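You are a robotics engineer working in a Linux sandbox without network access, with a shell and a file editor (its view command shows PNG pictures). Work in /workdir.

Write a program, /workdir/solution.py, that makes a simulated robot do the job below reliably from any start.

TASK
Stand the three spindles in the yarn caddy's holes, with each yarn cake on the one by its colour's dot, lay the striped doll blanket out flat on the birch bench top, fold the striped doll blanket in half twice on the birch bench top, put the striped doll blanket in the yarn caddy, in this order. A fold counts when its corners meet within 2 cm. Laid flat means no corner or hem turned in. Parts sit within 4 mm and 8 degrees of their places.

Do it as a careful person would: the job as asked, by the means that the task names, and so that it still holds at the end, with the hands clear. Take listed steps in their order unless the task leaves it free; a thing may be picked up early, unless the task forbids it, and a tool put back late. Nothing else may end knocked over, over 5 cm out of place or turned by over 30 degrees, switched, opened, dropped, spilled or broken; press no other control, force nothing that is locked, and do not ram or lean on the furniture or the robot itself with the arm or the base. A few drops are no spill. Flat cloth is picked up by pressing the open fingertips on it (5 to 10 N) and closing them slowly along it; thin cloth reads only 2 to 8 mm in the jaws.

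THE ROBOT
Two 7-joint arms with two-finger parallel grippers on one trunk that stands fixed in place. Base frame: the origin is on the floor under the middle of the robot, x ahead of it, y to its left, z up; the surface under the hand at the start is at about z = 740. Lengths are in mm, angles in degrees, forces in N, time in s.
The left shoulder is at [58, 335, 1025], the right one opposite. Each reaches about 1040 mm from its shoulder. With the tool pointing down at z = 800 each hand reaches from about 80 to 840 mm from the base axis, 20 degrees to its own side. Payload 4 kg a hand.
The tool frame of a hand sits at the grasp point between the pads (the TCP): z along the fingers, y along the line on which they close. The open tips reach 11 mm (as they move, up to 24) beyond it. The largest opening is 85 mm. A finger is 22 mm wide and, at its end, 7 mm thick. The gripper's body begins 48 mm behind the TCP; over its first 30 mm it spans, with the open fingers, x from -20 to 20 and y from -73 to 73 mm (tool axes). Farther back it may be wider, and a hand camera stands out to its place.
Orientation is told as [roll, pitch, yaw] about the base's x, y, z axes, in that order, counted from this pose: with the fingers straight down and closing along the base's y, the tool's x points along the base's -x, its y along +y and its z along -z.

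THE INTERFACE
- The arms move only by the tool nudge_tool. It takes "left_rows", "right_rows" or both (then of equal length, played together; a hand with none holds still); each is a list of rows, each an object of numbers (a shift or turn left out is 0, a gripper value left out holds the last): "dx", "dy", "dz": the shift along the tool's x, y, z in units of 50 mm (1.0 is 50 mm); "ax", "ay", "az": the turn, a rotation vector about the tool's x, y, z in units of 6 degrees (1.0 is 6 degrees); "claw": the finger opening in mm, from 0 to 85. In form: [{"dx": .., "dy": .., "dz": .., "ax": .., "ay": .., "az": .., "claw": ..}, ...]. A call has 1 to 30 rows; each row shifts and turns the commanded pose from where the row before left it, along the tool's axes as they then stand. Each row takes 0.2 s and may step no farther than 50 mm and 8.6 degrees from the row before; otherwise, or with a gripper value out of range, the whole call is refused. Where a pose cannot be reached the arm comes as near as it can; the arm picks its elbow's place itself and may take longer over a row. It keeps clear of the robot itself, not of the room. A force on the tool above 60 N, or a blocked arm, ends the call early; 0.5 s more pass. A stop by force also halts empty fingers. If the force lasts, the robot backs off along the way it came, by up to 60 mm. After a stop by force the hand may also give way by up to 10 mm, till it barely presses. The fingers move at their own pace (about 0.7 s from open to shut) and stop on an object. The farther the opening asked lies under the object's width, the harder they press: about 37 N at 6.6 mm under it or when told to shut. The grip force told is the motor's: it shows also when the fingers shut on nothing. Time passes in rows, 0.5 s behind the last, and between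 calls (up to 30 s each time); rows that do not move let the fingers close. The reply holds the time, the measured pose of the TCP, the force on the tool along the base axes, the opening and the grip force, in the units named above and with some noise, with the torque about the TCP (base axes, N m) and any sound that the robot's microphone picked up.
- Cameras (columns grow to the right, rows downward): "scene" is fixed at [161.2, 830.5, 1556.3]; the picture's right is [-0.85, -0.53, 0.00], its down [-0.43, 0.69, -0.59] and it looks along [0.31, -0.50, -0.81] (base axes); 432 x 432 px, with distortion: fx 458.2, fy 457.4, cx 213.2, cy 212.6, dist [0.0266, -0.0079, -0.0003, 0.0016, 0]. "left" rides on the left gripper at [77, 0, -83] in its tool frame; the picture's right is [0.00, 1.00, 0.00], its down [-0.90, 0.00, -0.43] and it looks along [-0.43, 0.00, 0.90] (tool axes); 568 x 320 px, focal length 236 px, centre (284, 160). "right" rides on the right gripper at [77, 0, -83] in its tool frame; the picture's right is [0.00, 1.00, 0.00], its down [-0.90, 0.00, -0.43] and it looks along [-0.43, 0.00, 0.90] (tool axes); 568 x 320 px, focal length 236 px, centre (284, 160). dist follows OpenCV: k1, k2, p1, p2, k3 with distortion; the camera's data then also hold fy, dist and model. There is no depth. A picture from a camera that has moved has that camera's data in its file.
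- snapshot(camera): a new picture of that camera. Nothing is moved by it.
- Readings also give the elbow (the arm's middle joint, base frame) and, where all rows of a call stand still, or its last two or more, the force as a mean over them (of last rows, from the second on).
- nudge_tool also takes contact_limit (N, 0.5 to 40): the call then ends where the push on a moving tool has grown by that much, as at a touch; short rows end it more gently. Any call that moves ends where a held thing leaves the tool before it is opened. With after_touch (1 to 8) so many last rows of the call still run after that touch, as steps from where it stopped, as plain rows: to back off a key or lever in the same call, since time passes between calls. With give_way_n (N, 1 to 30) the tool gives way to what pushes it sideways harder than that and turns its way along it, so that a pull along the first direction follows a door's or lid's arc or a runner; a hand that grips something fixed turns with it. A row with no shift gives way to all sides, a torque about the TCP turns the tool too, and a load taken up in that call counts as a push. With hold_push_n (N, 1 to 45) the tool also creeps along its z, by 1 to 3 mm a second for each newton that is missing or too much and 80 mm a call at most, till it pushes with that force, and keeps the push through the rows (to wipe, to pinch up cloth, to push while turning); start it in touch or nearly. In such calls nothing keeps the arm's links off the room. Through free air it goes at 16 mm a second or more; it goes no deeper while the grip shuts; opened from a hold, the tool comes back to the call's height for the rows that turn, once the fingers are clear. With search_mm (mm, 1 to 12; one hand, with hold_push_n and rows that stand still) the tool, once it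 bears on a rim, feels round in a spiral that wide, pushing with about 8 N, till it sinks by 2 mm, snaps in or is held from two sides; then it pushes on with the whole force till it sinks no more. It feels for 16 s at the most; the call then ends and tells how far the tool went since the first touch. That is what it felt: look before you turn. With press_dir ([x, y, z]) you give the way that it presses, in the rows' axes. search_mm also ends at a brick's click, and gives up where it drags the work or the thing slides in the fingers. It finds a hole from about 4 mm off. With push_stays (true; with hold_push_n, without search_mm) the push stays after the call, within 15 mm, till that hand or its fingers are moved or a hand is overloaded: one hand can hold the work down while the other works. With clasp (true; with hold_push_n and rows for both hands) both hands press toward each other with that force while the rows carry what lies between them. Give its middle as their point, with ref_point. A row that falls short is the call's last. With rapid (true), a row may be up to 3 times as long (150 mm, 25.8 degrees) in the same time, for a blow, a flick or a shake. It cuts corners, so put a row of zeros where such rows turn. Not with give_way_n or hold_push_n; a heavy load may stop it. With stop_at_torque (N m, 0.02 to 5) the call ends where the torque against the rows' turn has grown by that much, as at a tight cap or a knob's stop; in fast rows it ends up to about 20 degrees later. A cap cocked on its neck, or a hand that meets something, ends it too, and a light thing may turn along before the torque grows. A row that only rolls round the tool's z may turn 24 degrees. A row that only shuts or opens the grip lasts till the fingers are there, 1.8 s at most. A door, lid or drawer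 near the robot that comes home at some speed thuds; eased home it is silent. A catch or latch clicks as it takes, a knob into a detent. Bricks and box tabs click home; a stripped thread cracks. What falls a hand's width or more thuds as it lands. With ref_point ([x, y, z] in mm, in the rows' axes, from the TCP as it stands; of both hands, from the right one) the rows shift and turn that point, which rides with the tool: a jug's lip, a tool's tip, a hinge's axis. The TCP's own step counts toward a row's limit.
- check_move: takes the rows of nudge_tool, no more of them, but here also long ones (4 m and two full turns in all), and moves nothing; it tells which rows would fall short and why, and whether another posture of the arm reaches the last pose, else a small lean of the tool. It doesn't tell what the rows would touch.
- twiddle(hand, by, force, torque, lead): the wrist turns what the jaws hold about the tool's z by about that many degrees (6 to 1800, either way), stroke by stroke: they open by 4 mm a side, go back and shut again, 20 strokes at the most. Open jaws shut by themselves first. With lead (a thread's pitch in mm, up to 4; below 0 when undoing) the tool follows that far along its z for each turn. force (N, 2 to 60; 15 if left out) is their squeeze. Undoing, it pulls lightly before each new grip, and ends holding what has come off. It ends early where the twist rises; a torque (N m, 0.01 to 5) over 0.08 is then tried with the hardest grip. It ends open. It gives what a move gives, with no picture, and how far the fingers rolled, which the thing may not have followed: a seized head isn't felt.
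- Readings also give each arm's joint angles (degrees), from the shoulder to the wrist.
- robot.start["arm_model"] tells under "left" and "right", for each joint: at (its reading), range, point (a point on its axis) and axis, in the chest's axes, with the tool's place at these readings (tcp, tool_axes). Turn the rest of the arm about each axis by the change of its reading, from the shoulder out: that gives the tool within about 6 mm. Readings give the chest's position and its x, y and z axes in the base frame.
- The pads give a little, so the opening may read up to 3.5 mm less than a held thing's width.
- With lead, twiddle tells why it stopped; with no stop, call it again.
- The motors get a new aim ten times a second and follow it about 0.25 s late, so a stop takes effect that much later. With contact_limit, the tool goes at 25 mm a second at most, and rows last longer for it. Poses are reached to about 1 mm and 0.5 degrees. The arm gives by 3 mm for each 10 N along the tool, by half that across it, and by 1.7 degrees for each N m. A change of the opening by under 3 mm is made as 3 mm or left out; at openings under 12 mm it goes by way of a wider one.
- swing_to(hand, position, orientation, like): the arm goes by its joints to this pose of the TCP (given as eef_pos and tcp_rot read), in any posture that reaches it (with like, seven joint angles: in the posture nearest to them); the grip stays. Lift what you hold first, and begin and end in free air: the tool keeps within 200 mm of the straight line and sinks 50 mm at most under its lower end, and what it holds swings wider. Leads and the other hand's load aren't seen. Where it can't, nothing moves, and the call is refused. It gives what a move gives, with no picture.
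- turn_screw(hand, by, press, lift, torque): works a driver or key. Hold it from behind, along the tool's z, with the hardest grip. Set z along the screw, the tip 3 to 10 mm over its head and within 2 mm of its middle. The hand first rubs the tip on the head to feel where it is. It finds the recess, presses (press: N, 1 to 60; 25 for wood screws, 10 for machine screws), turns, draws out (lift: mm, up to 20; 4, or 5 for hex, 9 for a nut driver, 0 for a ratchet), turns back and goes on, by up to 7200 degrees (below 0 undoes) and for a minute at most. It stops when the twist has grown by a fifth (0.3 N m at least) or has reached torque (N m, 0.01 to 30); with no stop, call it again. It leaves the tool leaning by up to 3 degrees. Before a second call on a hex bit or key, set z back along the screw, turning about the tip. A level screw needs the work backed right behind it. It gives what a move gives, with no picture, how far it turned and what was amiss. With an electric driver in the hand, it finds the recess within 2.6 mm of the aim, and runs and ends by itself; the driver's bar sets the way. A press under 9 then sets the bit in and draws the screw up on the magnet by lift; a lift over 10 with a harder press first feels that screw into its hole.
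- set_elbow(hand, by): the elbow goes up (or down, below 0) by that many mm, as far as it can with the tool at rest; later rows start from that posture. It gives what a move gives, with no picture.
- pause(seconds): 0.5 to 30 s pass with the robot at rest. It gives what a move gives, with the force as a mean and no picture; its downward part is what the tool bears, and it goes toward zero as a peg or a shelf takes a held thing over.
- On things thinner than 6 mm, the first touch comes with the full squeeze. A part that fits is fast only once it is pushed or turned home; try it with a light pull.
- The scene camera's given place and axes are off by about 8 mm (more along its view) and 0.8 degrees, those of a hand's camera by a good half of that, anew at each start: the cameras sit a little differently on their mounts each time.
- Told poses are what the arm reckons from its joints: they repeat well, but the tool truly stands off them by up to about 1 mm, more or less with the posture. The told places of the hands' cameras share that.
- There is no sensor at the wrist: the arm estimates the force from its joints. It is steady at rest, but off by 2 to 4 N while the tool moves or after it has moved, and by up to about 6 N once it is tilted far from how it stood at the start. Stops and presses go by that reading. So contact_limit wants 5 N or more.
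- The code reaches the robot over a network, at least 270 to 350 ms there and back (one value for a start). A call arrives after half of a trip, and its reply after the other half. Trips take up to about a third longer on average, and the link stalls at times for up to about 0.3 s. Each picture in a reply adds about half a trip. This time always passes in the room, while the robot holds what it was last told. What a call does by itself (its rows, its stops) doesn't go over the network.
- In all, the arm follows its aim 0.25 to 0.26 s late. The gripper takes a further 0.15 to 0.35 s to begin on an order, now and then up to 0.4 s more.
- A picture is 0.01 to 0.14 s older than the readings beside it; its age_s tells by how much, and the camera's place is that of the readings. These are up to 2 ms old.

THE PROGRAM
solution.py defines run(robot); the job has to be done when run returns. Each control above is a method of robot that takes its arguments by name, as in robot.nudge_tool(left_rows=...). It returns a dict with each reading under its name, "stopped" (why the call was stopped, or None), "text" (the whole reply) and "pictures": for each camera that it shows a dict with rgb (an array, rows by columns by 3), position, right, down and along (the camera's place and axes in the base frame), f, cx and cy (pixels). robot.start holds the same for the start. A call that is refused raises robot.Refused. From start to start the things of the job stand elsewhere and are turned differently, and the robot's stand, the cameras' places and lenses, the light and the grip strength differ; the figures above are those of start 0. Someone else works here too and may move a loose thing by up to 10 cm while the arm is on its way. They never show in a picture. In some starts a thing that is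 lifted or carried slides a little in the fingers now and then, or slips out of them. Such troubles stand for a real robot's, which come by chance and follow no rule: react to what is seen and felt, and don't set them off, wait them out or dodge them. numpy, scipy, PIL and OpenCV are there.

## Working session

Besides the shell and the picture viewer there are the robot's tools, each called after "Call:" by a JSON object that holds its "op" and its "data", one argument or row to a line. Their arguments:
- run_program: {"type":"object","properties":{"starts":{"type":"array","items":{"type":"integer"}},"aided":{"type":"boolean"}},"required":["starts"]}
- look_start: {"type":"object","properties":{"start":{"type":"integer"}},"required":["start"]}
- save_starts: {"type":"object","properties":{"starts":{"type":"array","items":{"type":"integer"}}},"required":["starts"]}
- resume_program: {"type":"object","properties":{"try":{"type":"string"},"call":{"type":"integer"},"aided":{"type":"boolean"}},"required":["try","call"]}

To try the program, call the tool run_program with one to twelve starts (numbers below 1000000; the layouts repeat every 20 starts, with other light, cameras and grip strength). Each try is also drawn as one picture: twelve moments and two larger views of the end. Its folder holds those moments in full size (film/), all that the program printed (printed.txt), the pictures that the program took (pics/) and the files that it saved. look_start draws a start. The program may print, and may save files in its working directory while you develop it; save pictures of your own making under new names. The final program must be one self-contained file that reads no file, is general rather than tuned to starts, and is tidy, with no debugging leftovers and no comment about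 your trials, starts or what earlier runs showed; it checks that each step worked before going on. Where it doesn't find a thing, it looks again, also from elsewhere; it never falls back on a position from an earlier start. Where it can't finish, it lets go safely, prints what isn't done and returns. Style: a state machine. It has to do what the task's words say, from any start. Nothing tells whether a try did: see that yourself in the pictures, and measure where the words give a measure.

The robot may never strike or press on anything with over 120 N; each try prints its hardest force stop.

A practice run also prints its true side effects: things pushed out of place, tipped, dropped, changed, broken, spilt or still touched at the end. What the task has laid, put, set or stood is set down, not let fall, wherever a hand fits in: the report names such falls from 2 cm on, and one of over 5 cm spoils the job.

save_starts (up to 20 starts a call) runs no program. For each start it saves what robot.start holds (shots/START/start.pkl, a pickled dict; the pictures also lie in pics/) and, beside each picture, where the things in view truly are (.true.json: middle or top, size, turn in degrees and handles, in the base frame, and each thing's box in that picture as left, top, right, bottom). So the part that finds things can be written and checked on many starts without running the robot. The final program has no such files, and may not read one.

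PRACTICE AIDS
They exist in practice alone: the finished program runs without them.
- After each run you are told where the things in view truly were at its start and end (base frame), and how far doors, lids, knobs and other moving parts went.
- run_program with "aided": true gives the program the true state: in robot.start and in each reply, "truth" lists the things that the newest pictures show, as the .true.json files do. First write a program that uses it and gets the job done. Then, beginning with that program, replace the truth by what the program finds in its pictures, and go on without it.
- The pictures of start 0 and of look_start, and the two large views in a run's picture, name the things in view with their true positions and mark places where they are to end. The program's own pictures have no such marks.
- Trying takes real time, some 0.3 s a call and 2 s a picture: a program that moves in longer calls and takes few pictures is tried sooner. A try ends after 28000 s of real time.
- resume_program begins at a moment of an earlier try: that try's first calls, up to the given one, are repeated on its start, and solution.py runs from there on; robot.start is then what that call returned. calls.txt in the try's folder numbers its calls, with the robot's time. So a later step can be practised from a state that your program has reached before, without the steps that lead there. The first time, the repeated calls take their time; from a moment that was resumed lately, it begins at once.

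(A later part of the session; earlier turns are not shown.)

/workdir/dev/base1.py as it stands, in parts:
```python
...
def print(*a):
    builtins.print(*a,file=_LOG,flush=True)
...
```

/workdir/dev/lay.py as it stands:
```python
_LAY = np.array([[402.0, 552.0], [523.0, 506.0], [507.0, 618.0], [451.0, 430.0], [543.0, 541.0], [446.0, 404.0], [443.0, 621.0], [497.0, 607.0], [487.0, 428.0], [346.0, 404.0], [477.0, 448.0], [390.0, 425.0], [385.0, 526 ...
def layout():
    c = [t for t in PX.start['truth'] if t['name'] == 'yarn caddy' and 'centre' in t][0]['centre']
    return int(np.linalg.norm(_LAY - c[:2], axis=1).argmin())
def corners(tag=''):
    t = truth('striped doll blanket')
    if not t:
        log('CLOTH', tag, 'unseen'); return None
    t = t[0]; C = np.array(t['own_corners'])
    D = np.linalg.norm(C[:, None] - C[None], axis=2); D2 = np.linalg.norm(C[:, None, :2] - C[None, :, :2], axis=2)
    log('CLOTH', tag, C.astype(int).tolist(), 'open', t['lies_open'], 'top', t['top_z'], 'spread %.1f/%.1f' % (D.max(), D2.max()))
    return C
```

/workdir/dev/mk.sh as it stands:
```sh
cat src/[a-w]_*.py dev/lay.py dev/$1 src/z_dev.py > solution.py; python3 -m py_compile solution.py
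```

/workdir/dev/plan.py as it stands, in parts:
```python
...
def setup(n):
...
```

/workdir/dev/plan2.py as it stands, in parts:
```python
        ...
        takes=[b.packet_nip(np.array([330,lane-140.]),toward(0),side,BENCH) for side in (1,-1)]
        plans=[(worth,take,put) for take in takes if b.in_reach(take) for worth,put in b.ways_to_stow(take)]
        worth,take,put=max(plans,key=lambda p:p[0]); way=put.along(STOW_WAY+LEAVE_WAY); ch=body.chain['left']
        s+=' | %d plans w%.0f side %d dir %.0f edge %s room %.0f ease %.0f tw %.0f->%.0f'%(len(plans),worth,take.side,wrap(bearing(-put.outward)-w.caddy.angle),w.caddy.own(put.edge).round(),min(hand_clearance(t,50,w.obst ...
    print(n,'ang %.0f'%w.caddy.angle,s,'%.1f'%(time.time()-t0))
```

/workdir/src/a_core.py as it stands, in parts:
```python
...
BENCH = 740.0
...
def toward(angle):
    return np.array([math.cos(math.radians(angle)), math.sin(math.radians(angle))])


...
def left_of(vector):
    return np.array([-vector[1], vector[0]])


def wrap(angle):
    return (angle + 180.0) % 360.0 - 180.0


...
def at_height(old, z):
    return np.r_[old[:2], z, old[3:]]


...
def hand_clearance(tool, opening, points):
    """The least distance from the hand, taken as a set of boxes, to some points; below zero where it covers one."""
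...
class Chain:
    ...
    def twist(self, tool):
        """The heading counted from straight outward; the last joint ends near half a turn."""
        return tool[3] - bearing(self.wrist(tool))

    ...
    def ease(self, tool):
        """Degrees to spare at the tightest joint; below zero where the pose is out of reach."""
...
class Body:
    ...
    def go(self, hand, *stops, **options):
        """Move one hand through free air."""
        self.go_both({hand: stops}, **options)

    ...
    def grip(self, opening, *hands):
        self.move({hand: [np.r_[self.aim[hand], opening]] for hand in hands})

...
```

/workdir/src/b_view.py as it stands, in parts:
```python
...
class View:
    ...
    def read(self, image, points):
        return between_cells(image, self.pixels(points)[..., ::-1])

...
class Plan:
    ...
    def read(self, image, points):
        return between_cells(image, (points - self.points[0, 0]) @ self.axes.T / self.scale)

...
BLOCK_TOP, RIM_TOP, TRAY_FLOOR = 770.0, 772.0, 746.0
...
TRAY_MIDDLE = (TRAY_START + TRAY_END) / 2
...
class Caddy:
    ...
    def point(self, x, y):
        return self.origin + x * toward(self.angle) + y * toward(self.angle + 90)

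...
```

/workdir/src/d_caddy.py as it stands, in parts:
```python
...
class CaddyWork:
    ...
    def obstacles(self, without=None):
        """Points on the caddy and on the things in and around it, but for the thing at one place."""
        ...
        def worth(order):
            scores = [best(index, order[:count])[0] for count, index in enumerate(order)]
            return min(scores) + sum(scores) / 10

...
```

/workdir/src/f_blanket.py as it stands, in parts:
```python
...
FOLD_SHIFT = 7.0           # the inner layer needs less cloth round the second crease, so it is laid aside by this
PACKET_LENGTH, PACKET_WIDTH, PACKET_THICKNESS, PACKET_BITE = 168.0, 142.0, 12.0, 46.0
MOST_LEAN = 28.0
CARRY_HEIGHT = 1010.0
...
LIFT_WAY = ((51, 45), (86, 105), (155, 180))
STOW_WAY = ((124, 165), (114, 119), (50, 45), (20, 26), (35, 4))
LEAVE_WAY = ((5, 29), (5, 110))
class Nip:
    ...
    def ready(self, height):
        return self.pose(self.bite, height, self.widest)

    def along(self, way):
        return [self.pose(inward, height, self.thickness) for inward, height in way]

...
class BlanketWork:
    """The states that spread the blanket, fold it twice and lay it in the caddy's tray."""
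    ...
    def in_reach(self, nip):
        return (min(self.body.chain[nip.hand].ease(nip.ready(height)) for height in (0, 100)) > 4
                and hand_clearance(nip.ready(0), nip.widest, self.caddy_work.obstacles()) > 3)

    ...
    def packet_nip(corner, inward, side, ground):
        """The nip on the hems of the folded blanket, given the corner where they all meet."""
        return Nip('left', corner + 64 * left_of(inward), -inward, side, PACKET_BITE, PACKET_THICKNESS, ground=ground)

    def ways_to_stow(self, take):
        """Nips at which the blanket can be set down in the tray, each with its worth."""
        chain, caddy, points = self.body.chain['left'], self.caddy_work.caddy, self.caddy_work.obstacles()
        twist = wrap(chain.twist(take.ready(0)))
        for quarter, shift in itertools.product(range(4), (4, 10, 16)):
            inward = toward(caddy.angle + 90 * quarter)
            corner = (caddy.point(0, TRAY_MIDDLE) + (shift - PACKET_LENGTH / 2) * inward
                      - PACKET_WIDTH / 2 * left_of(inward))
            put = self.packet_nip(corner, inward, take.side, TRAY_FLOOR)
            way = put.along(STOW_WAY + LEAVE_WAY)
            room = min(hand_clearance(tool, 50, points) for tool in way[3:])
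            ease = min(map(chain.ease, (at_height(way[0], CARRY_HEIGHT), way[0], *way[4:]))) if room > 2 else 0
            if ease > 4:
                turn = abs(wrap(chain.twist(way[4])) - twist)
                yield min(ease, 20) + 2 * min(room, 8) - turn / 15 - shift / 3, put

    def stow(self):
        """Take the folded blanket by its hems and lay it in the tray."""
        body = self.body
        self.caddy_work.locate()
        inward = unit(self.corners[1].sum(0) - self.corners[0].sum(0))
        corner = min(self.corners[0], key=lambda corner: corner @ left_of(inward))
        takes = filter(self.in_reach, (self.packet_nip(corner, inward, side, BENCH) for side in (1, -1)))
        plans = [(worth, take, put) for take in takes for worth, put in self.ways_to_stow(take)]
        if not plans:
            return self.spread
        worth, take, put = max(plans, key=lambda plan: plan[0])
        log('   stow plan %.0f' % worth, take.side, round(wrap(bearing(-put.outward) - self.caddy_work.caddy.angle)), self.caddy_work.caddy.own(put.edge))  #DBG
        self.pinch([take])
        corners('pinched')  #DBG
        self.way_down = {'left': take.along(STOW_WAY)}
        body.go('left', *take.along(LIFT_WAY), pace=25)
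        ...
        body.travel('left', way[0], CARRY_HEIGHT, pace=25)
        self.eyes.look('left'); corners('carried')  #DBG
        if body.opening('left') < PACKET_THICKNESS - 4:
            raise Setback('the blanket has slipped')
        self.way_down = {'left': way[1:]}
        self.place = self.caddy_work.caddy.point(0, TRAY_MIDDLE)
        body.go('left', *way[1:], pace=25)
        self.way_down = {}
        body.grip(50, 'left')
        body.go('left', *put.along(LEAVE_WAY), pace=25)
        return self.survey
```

```bash
cd /workdir; cat > dev/plan3.py <<'EOF'
exec(open('/workdir/dev/plan.py').read().split("if __name__")[0])
for n in map(int,sys.argv[1:]):
    body,w,S,K,T=setup(n); t0=time.time(); w.spindle_in=[True]*3; w.cake_on=[True]*3
    b=BlanketWork(body,None,w); s=''; chain=body.chain['left']; caddy=w.caddy; points=w.obstacles()
    for side in (1,-1):
        take=b.packet_nip(np.array([330,-60.]),toward(0),side,BENCH); s+=' | side %d take %d:'%(side,min(chain.ease(t) for t in [take.ready(0),take.ready(100)]+take.along(LIFT_WAY)))
        for q in range(4):
            inward=toward(caddy.angle+90*q); shift=18
            corner = (caddy.point(0, TRAY_MIDDLE) + (shift - PACKET_LENGTH / 2) * inward - PACKET_WIDTH / 2 * left_of(inward))
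            put=b.packet_nip(corner,inward,side,TRAY_FLOOR); way=put.along(STOW_WAY+LEAVE_WAY)
            s+=' (r%d/%d e%d t%d)'%(min(hand_clearance(t,50,points) for t in way[4:]),min(hand_clearance(t,40,points) for t in way[4:]),min(map(chain.ease,(at_height(way[0], CARRY_HEIGHT), way[0], *way[4:]))),wrap(chain.twist(way[4])))
    print(n,'ang %.0f'%w.caddy.angle,s)
EOF
python3 dev/plan3.py $(seq 0 19)
```

```text
0 ang 91  | side 1 take 15: (r7/10 e28 t-3) (r1/6 e17 t69) (r7/10 e28 t133) (r-13/-13 e-30 t-136) | side -1 take 0: (r7/10 e-30 t176) (r1/6 e17 t-110) (r7/10 e28 t-46) (r-13/-13 e-20 t43)
1 ang 64  | side 1 take 15: (r7/10 e23 t-23) (r1/6 e6 t57) (r7/10 e11 t124) (r-11/-11 e-30 t-151) | side -1 take 0: (r7/10 e-30 t156) (r1/6 e6 t-122) (r7/10 e11 t-55) (r-11/-11 e20 t28)
2 ang 156  | side 1 take 15: (r7/10 e3 t44) (r1/6 e-30 t112) (r7/10 e-30 t-168) (r-11/-11 e7 t-44) | side -1 take 0: (r7/10 e3 t-135) (r1/6 e-30 t-67) (r7/10 e33 t11) (r-11/-11 e1 t135)
3 ang 108  | side 1 take 15: (r7/10 e39 t25) (r1/6 e13 t91) (r7/10 e15 t159) (r-14/-14 e-31 t-82) | side -1 take 0: (r7/10 e19 t-154) (r1/6 e13 t-88) (r7/10 e39 t-20) (r-14/-14 e-31 t97)
4 ang 125  | side 1 take 15: (r7/10 e24 t27) (r1/6 e-30 t97) (r7/10 e-30 t170) (r-13/-13 e-11 t-73) | side -1 take 0: (r7/10 e16 t-152) (r1/6 e-30 t-82) (r7/10 e39 t-9) (r-13/-13 e-11 t106)
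5 ang 67  | side 1 take 15: (r7/10 e24 t-3) (r1/6 e19 t68) (r7/10 e28 t131) (r-11/-11 e-30 t-140) | side -1 take 0: (r7/10 e-30 t176) (r1/6 e19 t-111) (r7/10 e28 t-48) (r-11/-11 e-22 t39)
6 ang 163  | side 1 take 15: (r7/10 e19 t47) (r1/6 e2 t113) (r7/10 e-30 t-168) (r-11/-11 e-2 t-39) | side -1 take 0: (r7/10 e19 t-132) (r1/6 e2 t-66) (r7/10 e28 t11) (r-11/-11 e-3 t140)
7 ang -158  | side 1 take 15: (r7/10 e-30 t78) (r1/6 e24 t146) (r7/10 e-16 t-112) (r-13/-13 e39 t6) | side -1 take 0: (r7/10 e-30 t-101) (r1/6 e28 t-33) (r7/10 e-16 t67) (r-13/-13 e-30 t-173)
8 ang 93  | side 1 take 15: (r7/10 e39 t13) (r1/6 e4 t82) (r7/10 e22 t150) (r-13/-13 e-25 t-103) | side -1 take 0: (r7/10 e9 t-166) (r1/6 e4 t-97) (r7/10 e35 t-29) (r-13/-13 e-25 t76)
9 ang -175  | side 1 take 15: (r7/10 e26 t78) (r1/6 e27 t134) (r7/10 e-30 t-131) (r-13/-13 e13 t18) | side -1 take 0: (r7/10 e26 t-101) (r1/6 e27 t-45) (r7/10 e-30 t48) (r-13/-13 e12 t-161)
10 ang -132  | side 1 take 15: (r7/10 e20 t107) (r1/6 e-30 t179) (r7/10 e-29 t-41) (r-12/-12 e31 t45) | side -1 take 0: (r7/10 e20 t-72) (r1/6 e21 t0) (r7/10 e-30 t138) (r-12/-12 e31 t-134)
11 ang -90  | side 1 take 15: (r7/10 e27 t134) (r1/6 e-30 t-133) (r7/10 e12 t18) (r-13/-13 e27 t77) | side -1 take 0: (r7/10 e27 t-45) (r1/6 e-30 t46) (r7/10 e11 t-161) (r-12/-12 e27 t-102)
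12 ang 31  | side 1 take 15: (r7/10 e-30 t-74) (r1/6 e39 t31) (r7/10 e20 t93) (r-13/-13 e16 t158) | side -1 take 0: (r7/10 e-30 t105) (r1/6 e25 t-148) (r7/10 e20 t-86) (r-13/-13 e29 t-21)
13 ang -19  | side 1 take 15: (r7/10 e-30 t-150) (r1/6 e20 t-12) (r7/10 e21 t62) (r-11/-11 e25 t125) | side -1 take 0: (r7/10 e-9 t29) (r1/6 e-30 t167) (r7/10 e21 t-117) (r-11/-11 e25 t-54)
14 ang -15  | side 1 take 15: (r7/10 e-30 t-141) (r1/6 e20 t0) (r7/10 e22 t69) (r-11/-11 e31 t130) | side -1 take 0: (r7/10 e-30 t38) (r1/6 e-30 t179) (r7/10 e22 t-110) (r-11/-11 e31 t-49)
15 ang 166  | side 1 take 15: (r7/10 e13 t64) (r1/6 e23 t130) (r7/10 e-30 t-142) (r-11/-11 e26 t-10) | side -1 take 0: (r7/10 e13 t-115) (r1/6 e23 t-49) (r7/10 e-8 t37) (r-11/-11 e-30 t169)
16 ang 57  | side 1 take 15: (r7/10 e16 t-28) (r1/6 e20 t53) (r7/10 e17 t118) (r-12/-12 e-30 t-162) | side -1 take 0: (r7/10 e-30 t151) (r1/6 e20 t-126) (r7/10 e17 t-61) (r-12/-12 e22 t17)
17 ang -21  | side 1 take 15: (r7/10 e-30 t-158) (r1/6 e15 t-18) (r7/10 e23 t58) (r-11/-11 e24 t121) | side -1 take 0: (r7/10 e-5 t21) (r1/6 e-30 t161) (r7/10 e23 t-121) (r-11/-11 e24 t-58)
18 ang -90  | side 1 take 15: (r7/10 e34 t138) (r1/6 e-30 t-121) (r7/10 e20 t15) (r-13/-13 e23 t79) | side -1 take 0: (r7/10 e34 t-41) (r1/6 e-30 t58) (r7/10 e11 t-164) (r-12/-12 e23 t-100)
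19 ang -90  | side 1 take 15: (r7/10 e35 t134) (r1/6 e-30 t-133) (r7/10 e19 t7) (r-13/-13 e23 t73) | side -1 take 0: (r7/10 e35 t-45) (r1/6 e-30 t46) (r7/10 e-30 t-172) (r-12/-12 e23 t-106)
```

```bash
cd /workdir; python3 - <<'EOF'
p='src/f_blanket.py'; s=open(p).read()
i=s.index("    def ways_to_stow("); j=s.index("    def stow(self):")
s=s[:i]+'''    def ways_to_stow(self, take):
        """Nips at which the blanket can be set down in the tray, each with its worth."""
        chain, caddy, points = self.body.chain['left'], self.caddy_work.caddy, self.caddy_work.obstacles()
        lift = take.along(LIFT_WAY)
        if not self.in_reach(take) or min(map(chain.ease, lift)) < 4:
            return
        for quarter, aside in itertools.product(range(4), (0, -25, 25)):
            inward = toward(caddy.angle + 90 * quarter)
            corner = caddy.point(0, TRAY_MIDDLE) - HEMS_BEFORE_MIDDLE * inward + (aside - PACKET_WIDTH / 2) * left_of(inward)
            put = self.packet_nip(corner, inward, take.side, TRAY_FLOOR)
            way = put.along(STOW_WAY)
            room = hand_clearance(way[-1], STOW_OPENING, points)
            ease = min(map(chain.ease, (at_height(way[0], CARRY_HEIGHT), *way[::2]))) if room > 2 else 0
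            if ease > 4:
                turn = abs(wrap(chain.twist(way[0])) - wrap(chain.twist(lift[-1])))
                yield min(ease, 18) + min(room, 10) - turn / 20 - abs(aside) / 5, put

'''+s[j:]
s=s.replace("""        takes = filter(self.in_reach, (self.packet_nip(corner, inward, side, BENCH) for side in (1, -1)))
""","""        takes = [self.packet_nip(corner, inward, side, BENCH) for side in (1, -1)]
""")
s=s.replace("PACKET_LENGTH, PACKET_WIDTH, PACKET_THICKNESS, PACKET_BITE = 168.0, 142.0, 12.0, 46.0","PACKET_WIDTH, PACKET_THICKNESS, PACKET_BITE = 142.0, 12.0, 46.0\nHEMS_BEFORE_MIDDLE, STOW_OPENING = 68.0, 40.0")
s=s.replace("""        body.grip(50, 'left')
        body.go('left', *put.along(LEAVE_WAY), pace=25)
""","""        body.grip(STOW_OPENING, 'left')
        body.go('left', *[np.r_[stop, 50] for stop in put.along(LEAVE_WAY)], pace=25)
""")
open(p,'w').write(s)
p='dev/plan2.py'; s=open(p).read()
s=s.replace("if b.in_reach(take) ","").replace("hand_clearance(t,50,w.obstacles()) for t in way[3:]","hand_clearance(t,40,w.obstacles()) for t in way[3:]")
open(p,'w').write(s)
EOF
python3 dev/plan2.py $(seq 0 19)
```

```text
0 ang 91  | 9 plans w27 side 1 dir 0 edge [ -68. -169.] room 10 ease 29 tw -29->-3 | 9 plans w27 side 1 dir 0 edge [ -68. -169.] room 10 ease 29 tw -38->-3 0.5
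1 ang 64  | 9 plans w28 side 1 dir 0 edge [ -68. -169.] room 10 ease 23 tw -29->-23 | 9 plans w28 side 1 dir 0 edge [ -68. -169.] room 10 ease 23 tw -38->-23 0.4
2 ang 156  | 3 plans w19 side 1 dir 0 edge [ -68. -169.] room 10 ease 2 tw -29->44 | 3 plans w18 side 1 dir 0 edge [ -68. -169.] room 10 ease 2 tw -38->44 0.6
3 ang 108  | 9 plans w26 side 1 dir 0 edge [ -68. -169.] room 10 ease 39 tw -29->26 | 9 plans w25 side 1 dir 0 edge [ -68. -169.] room 10 ease 39 tw -38->26 0.4
4 ang 125  | 4 plans w25 side 1 dir 0 edge [ -68. -169.] room 10 ease 29 tw -29->28 | 4 plans w25 side 1 dir 0 edge [ -68. -169.] room 10 ease 29 tw -38->28 0.6
5 ang 67  | 9 plans w27 side 1 dir 0 edge [ -68. -169.] room 10 ease 25 tw -29->-4 | 9 plans w27 side 1 dir 0 edge [ -68. -169.] room 10 ease 25 tw -38->-4 0.6
6 ang 163  | 6 plans w24 side 1 dir 0 edge [ -68. -169.] room 10 ease 20 tw -29->47 | 6 plans w24 side 1 dir 0 edge [ -68. -169.] room 10 ease 20 tw -38->47 0.6
7 ang -158  | 3 plans w13 side 1 dir 90 edge [   7. -230.] room 4 ease 29 tw -29->146 | 3 plans w13 side 1 dir 90 edge [   7. -230.] room 4 ease 29 tw -38->146 0.6
8 ang 93  | 9 plans w26 side 1 dir 0 edge [ -68. -169.] room 10 ease 39 tw -29->14 | 9 plans w26 side 1 dir 0 edge [ -68. -169.] room 10 ease 39 tw -38->14 0.5
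9 ang -175  | 6 plans w23 side 1 dir 0 edge [ -68. -169.] room 10 ease 36 tw -29->78 | 6 plans w22 side 1 dir 0 edge [ -68. -169.] room 10 ease 36 tw -38->78 0.6
10 ang -132  | 3 plans w21 side 1 dir 0 edge [ -68. -169.] room 10 ease 24 tw -29->108 | 3 plans w20 side 1 dir 0 edge [ -68. -169.] room 10 ease 24 tw -38->108 0.8
11 ang -90  | 6 plans w21 side 1 dir -180 edge [  68. -155.] room 10 ease 12 tw -29->19 | 6 plans w20 side 1 dir -180 edge [  68. -155.] room 10 ease 12 tw -38->19 0.7
12 ang 31  | 6 plans w22 side 1 dir 180 edge [  68. -155.] room 10 ease 25 tw -29->94 | 6 plans w21 side 1 dir 180 edge [  68. -155.] room 10 ease 25 tw -38->94 0.6
13 ang -19  | 6 plans w23 side 1 dir -180 edge [  68. -155.] room 10 ease 24 tw -29->63 | 6 plans w23 side 1 dir -180 edge [  68. -155.] room 10 ease 24 tw -38->63 0.6
14 ang -15  | 6 plans w23 side 1 dir -180 edge [  68. -155.] room 10 ease 26 tw -29->69 | 6 plans w23 side 1 dir -180 edge [  68. -155.] room 10 ease 26 tw -38->69 0.5
15 ang 166  | 6 plans w20 side 1 dir 0 edge [ -68. -169.] room 10 ease 13 tw -29->65 | 6 plans w20 side 1 dir 0 edge [ -68. -169.] room 10 ease 13 tw -38->65 0.4
16 ang 57  | 8 plans w26 side 1 dir 0 edge [ -68. -169.] room 10 ease 17 tw -29->-28 | 8 plans w27 side 1 dir 0 edge [ -68. -169.] room 10 ease 17 tw -38->-28 0.5
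17 ang -21  | 5 plans w24 side 1 dir -180 edge [  68. -155.] room 10 ease 27 tw -29->59 | 5 plans w23 side 1 dir -180 edge [  68. -155.] room 10 ease 27 tw -38->59 0.5
18 ang -90  | 6 plans w26 side 1 dir -180 edge [  68. -155.] room 10 ease 21 tw -29->16 | 6 plans w26 side 1 dir -180 edge [  68. -155.] room 10 ease 21 tw -38->16 0.5
19 ang -90  | 6 plans w27 side 1 dir -180 edge [  68. -155.] room 10 ease 19 tw -29->8 | 6 plans w26 side 1 dir -180 edge [  68. -155.] room 10 ease 19 tw -38->8 0.5
```

```bash
cd /workdir; sh dev/mk.sh r0.py
```

```text
(no output)
```

Call:
{"op": "run_program", "data": {
  "starts": [100,101,102,103,104,105,106,107,108,109,110,111],
  "aided": true
}}

```text
start 100: the program ran to its end; ended at 528 s after 228 calls; force stops 0; side effects: none; picture: runs/026_start100/film.png
truly, at the start (base frame, mm): caddy spindle middle [491.0, 493.0, 752.0], turned 91.0 degrees; yarn cake middle [397.0, 552.0, 766.0], turned -89.0 degrees; caddy spindle middle [490.0, 553.0, 752.0], turned 91.0 degrees; yarn cake middle [396.0, 632.0, 766.0], turned -89.0 degrees; caddy spindle middle [490.0, 613.0, 752.0], turned 91.0 degrees; yarn cake middle [398.0, 472.0, 766.0], turned -89.0 degrees; striped doll blanket middle [447.0, 170.0, 765.0], its own corners [[462.0, 151.0, 743.0], [462.0, 260.0, 743.0], [402.0, 236.0, 758.0], [377.0, 44.0, 743.0]], 26% lying open; birch bench top top [635.0, 455.0, 740.0], turned -90.0 degrees; yarn caddy top [446.0, 553.0, 746.0], turned 91.0 degrees; yarn caddy middle [402.0, 552.0, 756.0], turned 91.0 degrees; orange jumper middle [663.0, -137.0, 769.0], its own corners (two of the hem, then the upper outer ends) [[769.0, -144.0, 744.0], [565.0, -208.0, 743.0], [609.0, -148.0, 743.0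], [660.0, -86.0, 743.0]], the middle of its top edge [694.0, -192.0, 741.0], 17% lying open
truly, at the end (base frame, mm): caddy spindle middle [283.0, 631.0, 793.0], turned -129.0 degrees; yarn cake middle [286.0, 470.0, 790.0], turned -89.0 degrees; caddy spindle middle [284.0, 550.0, 793.0], turned -150.0 degrees; yarn cake middle [284.0, 550.0, 790.0], turned -89.0 degrees; caddy spindle middle [286.0, 470.0, 793.0], turned 40.0 degrees; yarn cake middle [283.0, 631.0, 790.0], turned -59.0 degrees; striped doll blanket middle [454.0, 545.0, 762.0], its own corners [[503.0, 477.0, 749.0], [499.0, 462.0, 767.0], [516.0, 466.0, 751.0], [509.0, 465.0, 749.0]], 25% lying open; birch bench top top [635.0, 455.0, 740.0], turned -90.0 degrees; yarn caddy top [446.0, 553.0, 746.0], turned 91.0 degrees; yarn caddy middle [402.0, 552.0, 756.0], turned 91.0 degrees
Setback: a part does not go home
The job is done.

start 101: the program ran to its end; ended at 896 s after 369 calls; force stops 0; side effects: none; picture: runs/026_start101/film.png
truly, at the start (base frame, mm): caddy spindle middle [575.0, 413.0, 752.0], turned 63.0 degrees; yarn cake middle [519.0, 508.0, 766.0], turned -117.0 degrees; caddy spindle middle [602.0, 467.0, 752.0], turned 63.0 degrees; yarn cake middle [554.0, 580.0, 766.0], turned -116.0 degrees; caddy spindle middle [629.0, 520.0, 752.0], turned 63.0 degrees; yarn cake middle [483.0, 437.0, 766.0], turned -116.0 degrees; striped doll blanket middle [397.0, 120.0, 765.0], its own corners [[412.0, 101.0, 743.0], [412.0, 210.0, 743.0], [352.0, 186.0, 758.0], [327.0, -6.0, 743.0]], 26% lying open; birch bench top top [585.0, 405.0, 740.0], turned -90.0 degrees; yarn caddy top [562.0, 486.0, 746.0], turned 64.0 degrees; yarn caddy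 middle [523.0, 506.0, 756.0], turned 64.0 degrees; orange jumper middle [613.0, -187.0, 769.0], its own corners (two of the hem, then the upper outer ends) [[719.0, -194.0, 744.0], [515.0, -258.0, 743.0], [559.0, -198.0, 743.0], [610.0, -136.0, 743.0]], the middle of its top edge [644.0, -242.0, 741.0], 17% lying open
truly, at the end (base frame, mm): caddy spindle middle [453.0, 631.0, 793.0], turned -129.0 degrees; yarn cake middle [382.0, 488.0, 790.0], turned -116.0 degrees; caddy spindle middle [418.0, 559.0, 793.0], turned -144.0 degrees; yarn cake middle [418.0, 559.0, 790.0], turned -116.0 degrees; caddy spindle middle [382.0, 488.0, 793.0], turned -161.0 degrees; yarn cake middle [452.0, 631.0, 790.0], turned -86.0 degrees; striped doll blanket middle [559.0, 482.0, 761.0], its own corners [[575.0, 389.0, 752.0], [585.0, 385.0, 748.0], [577.0, 389.0, 765.0], [569.0, 395.0, 749.0]], 25% lying open; birch bench top top [585.0, 405.0, 740.0], turned -90.0 degrees; yarn caddy top [562.0, 486.0, 746.0], turned 64.0 degrees; yarn caddy middle [523.0, 506.0, 756.0], turned 64.0 degrees; orange jumper middle [613.0, -187.0, 769.0], its own corners (two of the hem, then the upper outer ends) [[719.0, -194.0, 744.0], [515.0, -258.0, 743.0], [559.0, -198.0, 743.0], [610.0, -136.0, 743.0]], the middle of its top edge [644.0, -242.0, 741.0], 17% lying open
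Setback: a part does not go home
Setback: a move ended early: out of reach
Setback: a move ended early: out of reach
The job is done.

start 102: the program ran to its end; ended at 876 s after 357 calls; force stops 0; side effects: none; picture: runs/026_start102/film.png
truly, at the start (base frame, mm): caddy spindle middle [598.0, 674.0, 752.0], turned 156.0 degrees; yarn cake middle [505.0, 614.0, 766.0], turned -24.0 degrees; caddy spindle middle [543.0, 699.0, 752.0], turned 156.0 degrees; yarn cake middle [432.0, 647.0, 766.0], turned -24.0 degrees; caddy spindle middle [489.0, 724.0, 752.0], turned 156.0 degrees; yarn cake middle [578.0, 581.0, 766.0], turned -24.0 degrees; striped doll blanket middle [447.0, 171.0, 765.0], its own corners [[462.0, 152.0, 743.0], [462.0, 260.0, 743.0], [402.0, 236.0, 758.0], [377.0, 44.0, 743.0]], 26% lying open; birch bench top top [635.0, 455.0, 740.0], turned -90.0 degrees; yarn caddy top [525.0, 658.0, 746.0], turned 156.0 degrees; yarn caddy middle [507.0, 618.0, 756.0], turned 156.0 degrees
truly, at the end (base frame, mm): caddy spindle middle [458.0, 510.0, 793.0], turned 22.0 degrees; yarn cake middle [531.0, 477.0, 790.0], turned -39.0 degrees; caddy spindle middle [531.0, 477.0, 793.0], turned 10.0 degrees; yarn cake middle [458.0, 511.0, 790.0], turned -40.0 degrees; caddy spindle middle [385.0, 544.0, 793.0], turned -150.0 degrees; yarn cake middle [385.0, 544.0, 790.0], turned -24.0 degrees; striped doll blanket middle [540.0, 662.0, 762.0], its own corners [[626.0, 687.0, 784.0], [627.0, 678.0, 754.0], [632.0, 684.0, 755.0], [640.0, 681.0, 763.0]], 25% lying open; birch bench top top [635.0, 455.0, 740.0], turned -90.0 degrees; yarn caddy top [525.0, 658.0, 746.0], turned 156.0 degrees; yarn caddy middle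 [507.0, 618.0, 756.0], turned 156.0 degrees
Setback: a move ended early: stopped in row 13 (left hand): the held thing left the tool; the commanded pose is now the measured one
Setback: a move ended early: out of reach
Setback: a move ended early: out of reach
Setback: a move ended early: stopped in row 20 (left hand): the held thing left the tool; the commanded pose is now the measured one
Setback: a move ended early: out of reach
The job is done.

start 103: the program ran to its end; ended at 463 s after 206 calls; force stops 0; side effects: none; picture: runs/026_start103/film.png
truly, at the start (base frame, mm): caddy spindle middle [554.0, 400.0, 752.0], turned 108.0 degrees; yarn cake middle [446.0, 428.0, 766.0], turned -72.0 degrees; caddy spindle middle [535.0, 457.0, 752.0], turned 108.0 degrees; yarn cake middle [422.0, 505.0, 766.0], turned -72.0 degrees; caddy spindle middle [517.0, 514.0, 752.0], turned 108.0 degrees; yarn cake middle [471.0, 352.0, 766.0], turned -72.0 degrees; striped doll blanket middle [397.0, 20.0, 765.0], its own corners [[412.0, 1.0, 743.0], [412.0, 110.0, 743.0], [352.0, 86.0, 758.0], [327.0, -106.0, 743.0]], 26% lying open; birch bench top top [585.0, 305.0, 740.0], turned -90.0 degrees; yarn caddy top [493.0, 444.0, 746.0], turned 108.0 degrees; yarn caddy middle [451.0, 430.0, 756.0], turned 108.0 degrees
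truly, at the end (base frame, mm): caddy spindle middle [339.0, 393.0, 793.0], turned 40.0 degrees; yarn cake middle [364.0, 317.0, 790.0], turned -87.0 degrees; caddy spindle middle [314.0, 470.0, 793.0], turned 179.0 degrees; yarn cake middle [339.0, 394.0, 790.0], turned -87.0 degrees; caddy spindle middle [364.0, 318.0, 793.0], turned 20.0 degrees; yarn cake middle [315.0, 470.0, 790.0], turned -42.0 degrees; striped doll blanket middle [497.0, 435.0, 761.0], its own corners [[583.0, 391.0, 753.0], [586.0, 387.0, 757.0], [576.0, 387.0, 764.0], [577.0, 395.0, 749.0]], 25% lying open; birch bench top top [585.0, 305.0, 740.0], turned -90.0 degrees; yarn caddy top [493.0, 444.0, 746.0], turned 108.0 degrees; yarn caddy middle [451.0, 430.0, 756.0], turned 108.0 degrees; orange jumper middle [613.0, -287.0, 769.0], its own corners (two of the hem, then the upper outer ends) [[719.0, -294.0, 744.0], [515.0, -358.0, 743.0], [559.0, -298.0, 743.0], [610.0, -236.0, 743.0]], the middle of its top edge [644.0, -342.0, 741.0], 17% lying open
Setback: a move ended early: stopped in row 4 (left hand): the arm was blocked; the commanded pose is now the measured one
The job is done.

start 104: the program ran to its end; ended at 460 s after 201 calls; force stops 0; side effects: none; picture: runs/026_start104/film.png
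truly, at the start (base frame, mm): caddy spindle middle [650.0, 542.0, 752.0], turned 124.0 degrees; yarn cake middle [539.0, 538.0, 766.0], turned -56.0 degrees; caddy spindle middle [616.0, 591.0, 752.0], turned 124.0 degrees; yarn cake middle [494.0, 604.0, 766.0], turned -55.0 degrees; caddy spindle middle [582.0, 641.0, 752.0], turned 124.0 degrees; yarn cake middle [584.0, 472.0, 766.0], turned -55.0 degrees; striped doll blanket middle [497.0, 120.0, 765.0], its own corners [[512.0, 101.0, 743.0], [512.0, 210.0, 743.0], [452.0, 186.0, 758.0], [427.0, -6.0, 743.0]], 26% lying open; birch bench top top [685.0, 405.0, 740.0], turned -90.0 degrees; yarn caddy top [579.0, 566.0, 746.0], turned 125.0 degrees; yarn caddy middle [543.0, 541.0, 756.0], turned 125.0 degrees
truly, at the end (base frame, mm): caddy spindle middle [491.0, 408.0, 793.0], turned 9.0 degrees; yarn cake middle [491.0, 409.0, 790.0], turned -71.0 degrees; caddy spindle middle [445.0, 475.0, 793.0], turned -161.0 degrees; yarn cake middle [445.0, 475.0, 790.0], turned -71.0 degrees; caddy spindle middle [400.0, 540.0, 793.0], turned -151.0 degrees; yarn cake middle [400.0, 540.0, 790.0], turned -31.0 degrees; striped doll blanket middle [587.0, 558.0, 760.0], its own corners [[680.0, 529.0, 753.0], [690.0, 534.0, 754.0], [679.0, 530.0, 764.0], [675.0, 527.0, 748.0]], 26% lying open; birch bench top top [685.0, 405.0, 740.0], turned -90.0 degrees; yarn caddy top [579.0, 566.0, 746.0], turned 124.0 degrees; yarn caddy middle [543.0, 541.0, 756.0], turned 124.0 degrees
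The job is done.

start 105: the program ran to its end; ended at 428 s after 193 calls; force stops 1, the hardest at 60 N; side effects: none; picture: runs/026_start105/film.png
truly, at the start (base frame, mm): caddy spindle middle [504.0, 314.0, 752.0], turned 67.0 degrees; yarn cake middle [441.0, 406.0, 766.0], turned -113.0 degrees; caddy spindle middle [527.0, 369.0, 752.0], turned 67.0 degrees; yarn cake middle [473.0, 480.0, 766.0], turned -113.0 degrees; caddy spindle middle [551.0, 424.0, 752.0], turned 67.0 degrees; yarn cake middle [410.0, 332.0, 766.0], turned -113.0 degrees; striped doll blanket middle [397.0, 20.0, 765.0], its own corners [[412.0, 1.0, 743.0], [412.0, 110.0, 743.0], [352.0, 86.0, 758.0], [327.0, -106.0, 743.0]], 26% lying open; birch bench top top [585.0, 305.0, 740.0], turned -90.0 degrees; yarn caddy top [486.0, 387.0, 746.0], turned 67.0 degrees; yarn caddy middle [446.0, 404.0, 756.0], turned 67.0 degrees
truly, at the end (base frame, mm): caddy spindle middle [369.0, 524.0, 793.0], turned -160.0 degrees; yarn cake middle [305.0, 377.0, 790.0], turned -106.0 degrees; caddy spindle middle [337.0, 451.0, 793.0], turned 180.0 degrees; yarn cake middle [337.0, 450.0, 790.0], turned -113.0 degrees; caddy spindle middle [306.0, 377.0, 793.0], turned 20.0 degrees; yarn cake middle [369.0, 524.0, 790.0], turned -83.0 degrees; striped doll blanket middle [485.0, 373.0, 761.0], its own corners [[513.0, 285.0, 749.0], [510.0, 289.0, 766.0], [512.0, 271.0, 753.0], [505.0, 272.0, 749.0]], 26% lying open; birch bench top top [585.0, 305.0, 740.0], turned -90.0 degrees; yarn caddy top [486.0, 387.0, 746.0], turned 67.0 degrees; yarn caddy middle [446.0, 404.0, 756.0], turned 67.0 degrees
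Setback: a move ended early: stopped in row 4 (left hand): the force on the tool passed its limit at 60 N (the readings are from after the stop); the commanded pose is now the measured one
The job is done.

start 106: the program ran to its end; ended at 1353 s after 549 calls; force stops 0; side effects: none; picture: runs/026_start106/film.png
truly, at the start (base frame, mm): caddy spindle middle [526.0, 688.0, 752.0], turned 163.0 degrees; yarn cake middle [442.0, 616.0, 766.0], turned -17.0 degrees; caddy spindle middle [469.0, 706.0, 752.0], turned 163.0 degrees; yarn cake middle [365.0, 640.0, 766.0], turned -17.0 degrees; caddy spindle middle [412.0, 723.0, 752.0], turned 163.0 degrees; yarn cake middle [518.0, 593.0, 766.0], turned -17.0 degrees; striped doll blanket middle [447.0, 170.0, 765.0], its own corners [[462.0, 151.0, 743.0], [462.0, 260.0, 743.0], [402.0, 236.0, 758.0], [377.0, 44.0, 743.0]], 26% lying open; birch bench top top [635.0, 455.0, 740.0], turned -90.0 degrees; yarn caddy top [456.0, 663.0, 746.0], turned 163.0 degrees; yarn caddy middle [443.0, 621.0, 756.0], turned 163.0 degrees; orange jumper middle [663.0, -137.0, 769.0], its own corners (two of the hem, then the upper outer ends) [[769.0, -144.0, 744.0], [565.0, -208.0, 743.0], [609.0, -148.0, 743.0], [660.0, -86.0, 743.0]], the middle of its top edge [694.0, -192.0, 741.0], 17% lying open
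truly, at the end (base frame, mm): caddy spindle middle [408.0, 508.0, 793.0], turned 27.0 degrees; yarn cake middle [485.0, 484.0, 790.0], turned -32.0 degrees; caddy spindle middle [485.0, 484.0, 793.0], turned 19.0 degrees; yarn cake middle [408.0, 509.0, 790.0], turned -32.0 degrees; caddy spindle middle [331.0, 533.0, 793.0], turned -151.0 degrees; yarn cake middle [331.0, 534.0, 790.0], turned -16.0 degrees; striped doll blanket middle [486.0, 148.0, 755.0], its own corners [[666.0, 103.0, 743.0], [496.0, 157.0, 746.0], [379.0, 90.0, 744.0], [357.0, 206.0, 743.0]], 36% lying open; birch bench top top [635.0, 455.0, 740.0], turned -90.0 degrees; yarn caddy top [456.0, 663.0, 746.0], turned 163.0 degrees; yarn caddy middle [443.0, 621.0, 756.0], turned 163.0 degrees
Setback: the fingers have missed the cloth
Setback: a move ended early: stopped in row 2 (right hand): the arm was blocked (hand on the other arm); the commanded pose is now the measured one
Setback: a move ended early: out of reach
Setback: a move ended early: out of reach
Setback: a move ended early: out of reach
Setback: a move ended early: out of reach
Setback: a move ended early: out of reach
Setback: a move ended early: out of reach
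Not done: lay the blanket out flat; fold it in half twice; put it in the caddy.

start 107: the program ran to its end; ended at 492 s after 211 calls; force stops 0; side effects: none; picture: runs/026_start107/film.png
truly, at the start (base frame, mm): caddy spindle middle [519.0, 712.0, 752.0], turned -158.0 degrees; yarn cake middle [499.0, 603.0, 766.0], turned 22.0 degrees; caddy spindle middle [463.0, 689.0, 752.0], turned -158.0 degrees; yarn cake middle [425.0, 572.0, 766.0], turned 22.0 degrees; caddy spindle middle [408.0, 666.0, 752.0], turned -158.0 degrees; yarn cake middle [573.0, 633.0, 766.0], turned 22.0 degrees; striped doll blanket middle [447.0, 171.0, 765.0], its own corners [[462.0, 152.0, 743.0], [462.0, 260.0, 743.0], [402.0, 236.0, 758.0], [377.0, 44.0, 743.0]], 26% lying open; birch bench top top [635.0, 455.0, 740.0], turned -90.0 degrees; yarn caddy top [480.0, 648.0, 746.0], turned -158.0 degrees; yarn caddy middle [497.0, 607.0, 756.0], turned -158.0 degrees; orange jumper middle [663.0, -137.0, 769.0], its own corners (two of the hem, then the upper outer ends) [[769.0, -144.0, 744.0], [565.0, -207.0, 743.0], [609.0, -148.0, 743.0], [660.0, -86.0, 743.0]], the middle of its top edge [694.0, -191.0, 741.0], 17% lying open
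truly, at the end (base frame, mm): caddy spindle middle [615.0, 528.0, 793.0], turned 0.0 degrees; yarn cake middle [616.0, 528.0, 790.0], turned 7.0 degrees; caddy spindle middle [542.0, 497.0, 793.0], turned 7.0 degrees; yarn cake middle [542.0, 496.0, 790.0], turned 7.0 degrees; caddy spindle middle [467.0, 467.0, 793.0], turned 20.0 degrees; yarn cake middle [467.0, 468.0, 790.0], turned 7.0 degrees; striped doll blanket middle [475.0, 659.0, 761.0], its own corners [[410.0, 699.0, 749.0], [404.0, 709.0, 770.0], [388.0, 713.0, 751.0], [394.0, 711.0, 749.0]], 25% lying open; birch bench top top [635.0, 455.0, 740.0], turned -90.0 degrees; yarn caddy top [480.0, 648.0, 746.0], turned -158.0 degrees; yarn caddy middle [497.0, 607.0, 756.0], turned -158.0 degrees
The job is done.

start 108: the program ran to its end; ended at 463 s after 204 calls; force stops 1, the hardest at 60 N; side effects: none; picture: runs/026_start108/film.png
truly, at the start (base frame, mm): caddy spindle middle [578.0, 372.0, 752.0], turned 93.0 degrees; yarn cake middle [482.0, 428.0, 766.0], turned -87.0 degrees; caddy spindle middle [575.0, 432.0, 752.0], turned 93.0 degrees; yarn cake middle [478.0, 508.0, 766.0], turned -87.0 degrees; caddy spindle middle [572.0, 492.0, 752.0], turned 93.0 degrees; yarn cake middle [485.0, 348.0, 766.0], turned -87.0 degrees; striped doll blanket middle [397.0, 21.0, 765.0], its own corners [[412.0, 2.0, 743.0], [412.0, 110.0, 743.0], [352.0, 86.0, 758.0], [327.0, -106.0, 743.0]], 26% lying open; birch bench top top [585.0, 305.0, 740.0], turned -90.0 degrees; yarn caddy top [531.0, 430.0, 746.0], turned 93.0 degrees; yarn caddy middle [487.0, 428.0, 756.0], turned 93.0 degrees
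truly, at the end (base frame, mm): caddy spindle middle [366.0, 503.0, 793.0], turned -160.0 degrees; yarn cake middle [372.0, 342.0, 790.0], turned -102.0 degrees; caddy spindle middle [369.0, 423.0, 793.0], turned 178.0 degrees; yarn cake middle [369.0, 423.0, 790.0], turned -87.0 degrees; caddy spindle middle [372.0, 342.0, 793.0], turned 18.0 degrees; yarn cake middle [366.0, 503.0, 790.0], turned -58.0 degrees; striped doll blanket middle [538.0, 421.0, 761.0], its own corners [[594.0, 357.0, 749.0], [588.0, 341.0, 762.0], [603.0, 342.0, 753.0], [607.0, 345.0, 749.0]], 25% lying open; birch bench top top [585.0, 305.0, 740.0], turned -90.0 degrees; yarn caddy top [531.0, 430.0, 746.0], turned 93.0 degrees; yarn caddy middle [487.0, 428.0, 756.0], turned 93.0 degrees; orange jumper middle [613.0, -287.0, 769.0], its own corners (two of the hem, then the upper outer ends) [[719.0, -294.0, 744.0], [515.0, -357.0, 743.0], [559.0, -298.0, 743.0], [610.0, -236.0, 743.0]], the middle of its top edge [644.0, -341.0, 741.0], 17% lying open
Setback: a move ended early: stopped in row 3 (left hand): the force on the tool passed its limit at 60 N (the readings are from after the stop); the commanded pose is now the measured one
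The job is done.

start 109: the program ran to its end; ended at 331 s after 163 calls; force stops 0; side effects: none; picture: runs/026_start109/film.png
truly, at the start (base frame, mm): caddy spindle middle [398.0, 497.0, 752.0], turned -175.0 degrees; yarn cake middle [346.0, 399.0, 766.0], turned 5.0 degrees; caddy spindle middle [339.0, 492.0, 752.0], turned -175.0 degrees; yarn cake middle [267.0, 393.0, 766.0], turned 5.0 degrees; caddy spindle middle [279.0, 487.0, 752.0], turned -175.0 degrees; yarn cake middle [426.0, 406.0, 766.0], turned 5.0 degrees; striped doll blanket middle [397.0, -29.0, 765.0], its own corners [[412.0, -48.0, 743.0], [412.0, 60.0, 743.0], [352.0, 36.0, 758.0], [327.0, -156.0, 743.0]], 26% lying open; birch bench top top [585.0, 255.0, 740.0], turned -90.0 degrees; yarn caddy top [342.0, 448.0, 746.0], turned -175.0 degrees; yarn caddy middle [346.0, 404.0, 756.0], turned -175.0 degrees
truly, at the end (base frame, mm): caddy spindle middle [435.0, 293.0, 793.0], turned 0.0 degrees; yarn cake middle [346.0, 399.0, 766.0], turned 5.0 degrees; caddy spindle middle [355.0, 286.0, 793.0], turned 9.0 degrees; yarn cake middle [267.0, 393.0, 766.0], turned 5.0 degrees; caddy spindle middle [279.0, 487.0, 752.0], turned -175.0 degrees; yarn cake middle [426.0, 406.0, 766.0], turned 5.0 degrees; striped doll blanket middle [397.0, -29.0, 765.0], its own corners [[412.0, -48.0, 743.0], [412.0, 60.0, 743.0], [352.0, 36.0, 758.0], [327.0, -156.0, 743.0]], 26% lying open; birch bench top top [585.0, 255.0, 740.0], turned -90.0 degrees; yarn caddy top [342.0, 448.0, 746.0], turned -175.0 degrees; yarn caddy middle [346.0, 404.0, 756.0], turned -175.0 degrees; orange jumper middle [613.0, -337.0, 769.0], its own corners (two of the hem, then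 the upper outer ends) [[719.0, -344.0, 744.0], [515.0, -407.0, 743.0], [559.0, -348.0, 743.0], [610.0, -286.0, 743.0]], the middle of its top edge [644.0, -391.0, 741.0], 17% lying open
Setback: no spindle can be taken
Setback: no spindle can be taken
Setback: no spindle can be taken
Setback: no spindle can be taken
Setback: no spindle can be taken
Setback: no spindle can be taken
Setback: no spindle can be taken
Setback: no spindle can be taken
Setback: no spindle can be taken
Setback: no spindle can be taken
Setback: no spindle can be taken
Setback: no spindle can be taken
Setback: no spindle can be taken
Setback: no spindle can be taken
Not done: stand the spindles in the holes; put each cake on its spindle; lay the blanket out flat; fold it in half twice; put it in the caddy.

start 110: the program ran to its end; ended at 1315 s after 533 calls; force stops 0; side effects: none; picture: runs/026_start110/film.png
truly, at the start (base frame, mm): caddy spindle middle [451.0, 552.0, 752.0], turned -132.0 degrees; yarn cake middle [481.0, 445.0, 766.0], turned 48.0 degrees; caddy spindle middle [411.0, 507.0, 752.0], turned -132.0 degrees; yarn cake middle [427.0, 385.0, 766.0], turned 48.0 degrees; caddy spindle middle [371.0, 462.0, 752.0], turned -132.0 degrees; yarn cake middle [534.0, 505.0, 766.0], turned 48.0 degrees; striped doll blanket middle [447.0, 21.0, 765.0], its own corners [[462.0, 2.0, 743.0], [462.0, 110.0, 743.0], [402.0, 86.0, 758.0], [377.0, -106.0, 743.0]], 26% lying open; birch bench top top [635.0, 305.0, 740.0], turned -90.0 degrees; yarn caddy top [444.0, 478.0, 746.0], turned -132.0 degrees; yarn caddy middle [477.0, 448.0, 756.0], turned -132.0 degrees
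truly, at the end (base frame, mm): caddy spindle middle [618.0, 429.0, 793.0], turned -9.0 degrees; yarn cake middle [618.0, 429.0, 790.0], turned 49.0 degrees; caddy spindle middle [565.0, 370.0, 793.0], turned -10.0 degrees; yarn cake middle [566.0, 370.0, 790.0], turned 48.0 degrees; caddy spindle middle [511.0, 310.0, 793.0], turned -9.0 degrees; yarn cake middle [511.0, 310.0, 790.0], turned 18.0 degrees; striped doll blanket middle [514.0, 55.0, 743.0], its own corners [[350.0, -89.0, 746.0], [342.0, 188.0, 743.0], [678.0, 194.0, 743.0], [686.0, -78.0, 746.0]], 100% lying open; birch bench top top [635.0, 305.0, 740.0], turned -90.0 degrees; yarn caddy top [444.0, 477.0, 746.0], turned -132.0 degrees; yarn caddy middle [477.0, 448.0, 756.0], turned -132.0 degrees
Setback: a move ended early: out of reach
Setback: a move ended early: out of reach
Setback: a move ended early: out of reach
Setback: a move ended early: out of reach
Setback: a move ended early: out of reach
Setback: a move ended early: out of reach
Setback: a move ended early: stopped in row 23 (right hand): the arm was blocked (hand on the other arm); the commanded pose is now the measured one
Setback: a move ended early: out of reach
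Setback: a move ended early: out of reach
Setback: the fingers have missed the cloth
Setback: a move ended early: out of reach
Setback: a move ended early: out of reach
Not done: fold it in half twice; put it in the caddy.

start 111: the program ran to its end; ended at 1307 s after 525 calls; force stops 0; side effects: none; picture: runs/026_start111/film.png
truly, at the start (base frame, mm): caddy spindle middle [301.0, 485.0, 752.0], turned -90.0 degrees; yarn cake middle [395.0, 425.0, 766.0], turned 90.0 degrees; caddy spindle middle [301.0, 425.0, 752.0], turned -90.0 degrees; yarn cake middle [395.0, 345.0, 766.0], turned 90.0 degrees; caddy spindle middle [301.0, 365.0, 752.0], turned -90.0 degrees; yarn cake middle [395.0, 505.0, 766.0], turned 90.0 degrees; striped doll blanket middle [397.0, 20.0, 765.0], its own corners [[412.0, 1.0, 743.0], [412.0, 110.0, 743.0], [352.0, 86.0, 758.0], [327.0, -106.0, 743.0]], 26% lying open; birch bench top top [585.0, 305.0, 740.0], turned -90.0 degrees; yarn caddy top [346.0, 425.0, 746.0], turned -90.0 degrees; yarn caddy middle [390.0, 425.0, 756.0], turned -90.0 degrees
truly, at the end (base frame, mm): caddy spindle middle [508.0, 505.0, 793.0], turned -152.0 degrees; yarn cake middle [507.0, 506.0, 790.0], turned 84.0 degrees; caddy spindle middle [509.0, 425.0, 793.0], turned 11.0 degrees; yarn cake middle [510.0, 426.0, 790.0], turned 111.0 degrees; caddy spindle middle [509.0, 345.0, 793.0], turned 5.0 degrees; yarn cake middle [510.0, 346.0, 790.0], turned 65.0 degrees; striped doll blanket middle [575.0, 26.0, 763.0], its own corners [[682.0, 101.0, 743.0], [588.0, 11.0, 742.0], [596.0, 57.0, 784.0], [561.0, 106.0, 774.0]], 22% lying open; birch bench top top [585.0, 305.0, 740.0], turned -90.0 degrees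; yarn caddy top [346.0, 425.0, 746.0], turned -90.0 degrees; yarn caddy middle [390.0, 425.0, 756.0], turned -90.0 degrees; orange jumper middle [613.0, -287.0, 769.0], its own corners (two of the hem, then the upper outer ends) [[719.0, -294.0, 744.0], [515.0, -358.0, 743.0], [559.0, -298.0, 743.0], [610.0, -236.0, 743.0]], the middle of its top edge [644.0, -342.0, 741.0], 17% lying open
Setback: a move ended early: stopped in row 5 (left hand): the held thing left the tool; the commanded pose is now the measured one
Setback: a move ended early: out of reach
Setback: a move ended early: out of reach
Setback: a move ended early: out of reach
Setback: a move ended early: out of reach
Setback: a move ended early: out of reach
Setback: a move ended early: out of reach
Setback: a move ended early: out of reach
Setback: the blanket has been moved
Setback: a move ended early: out of reach
Setback: a move ended early: out of reach
Setback: a move ended early: out of reach
Setback: a move ended early: out of reach
Setback: a move ended early: out of reach
Setback: a move ended early: out of reach
Not done: lay the blanket out flat; fold it in half twice; put it in the caddy.
```

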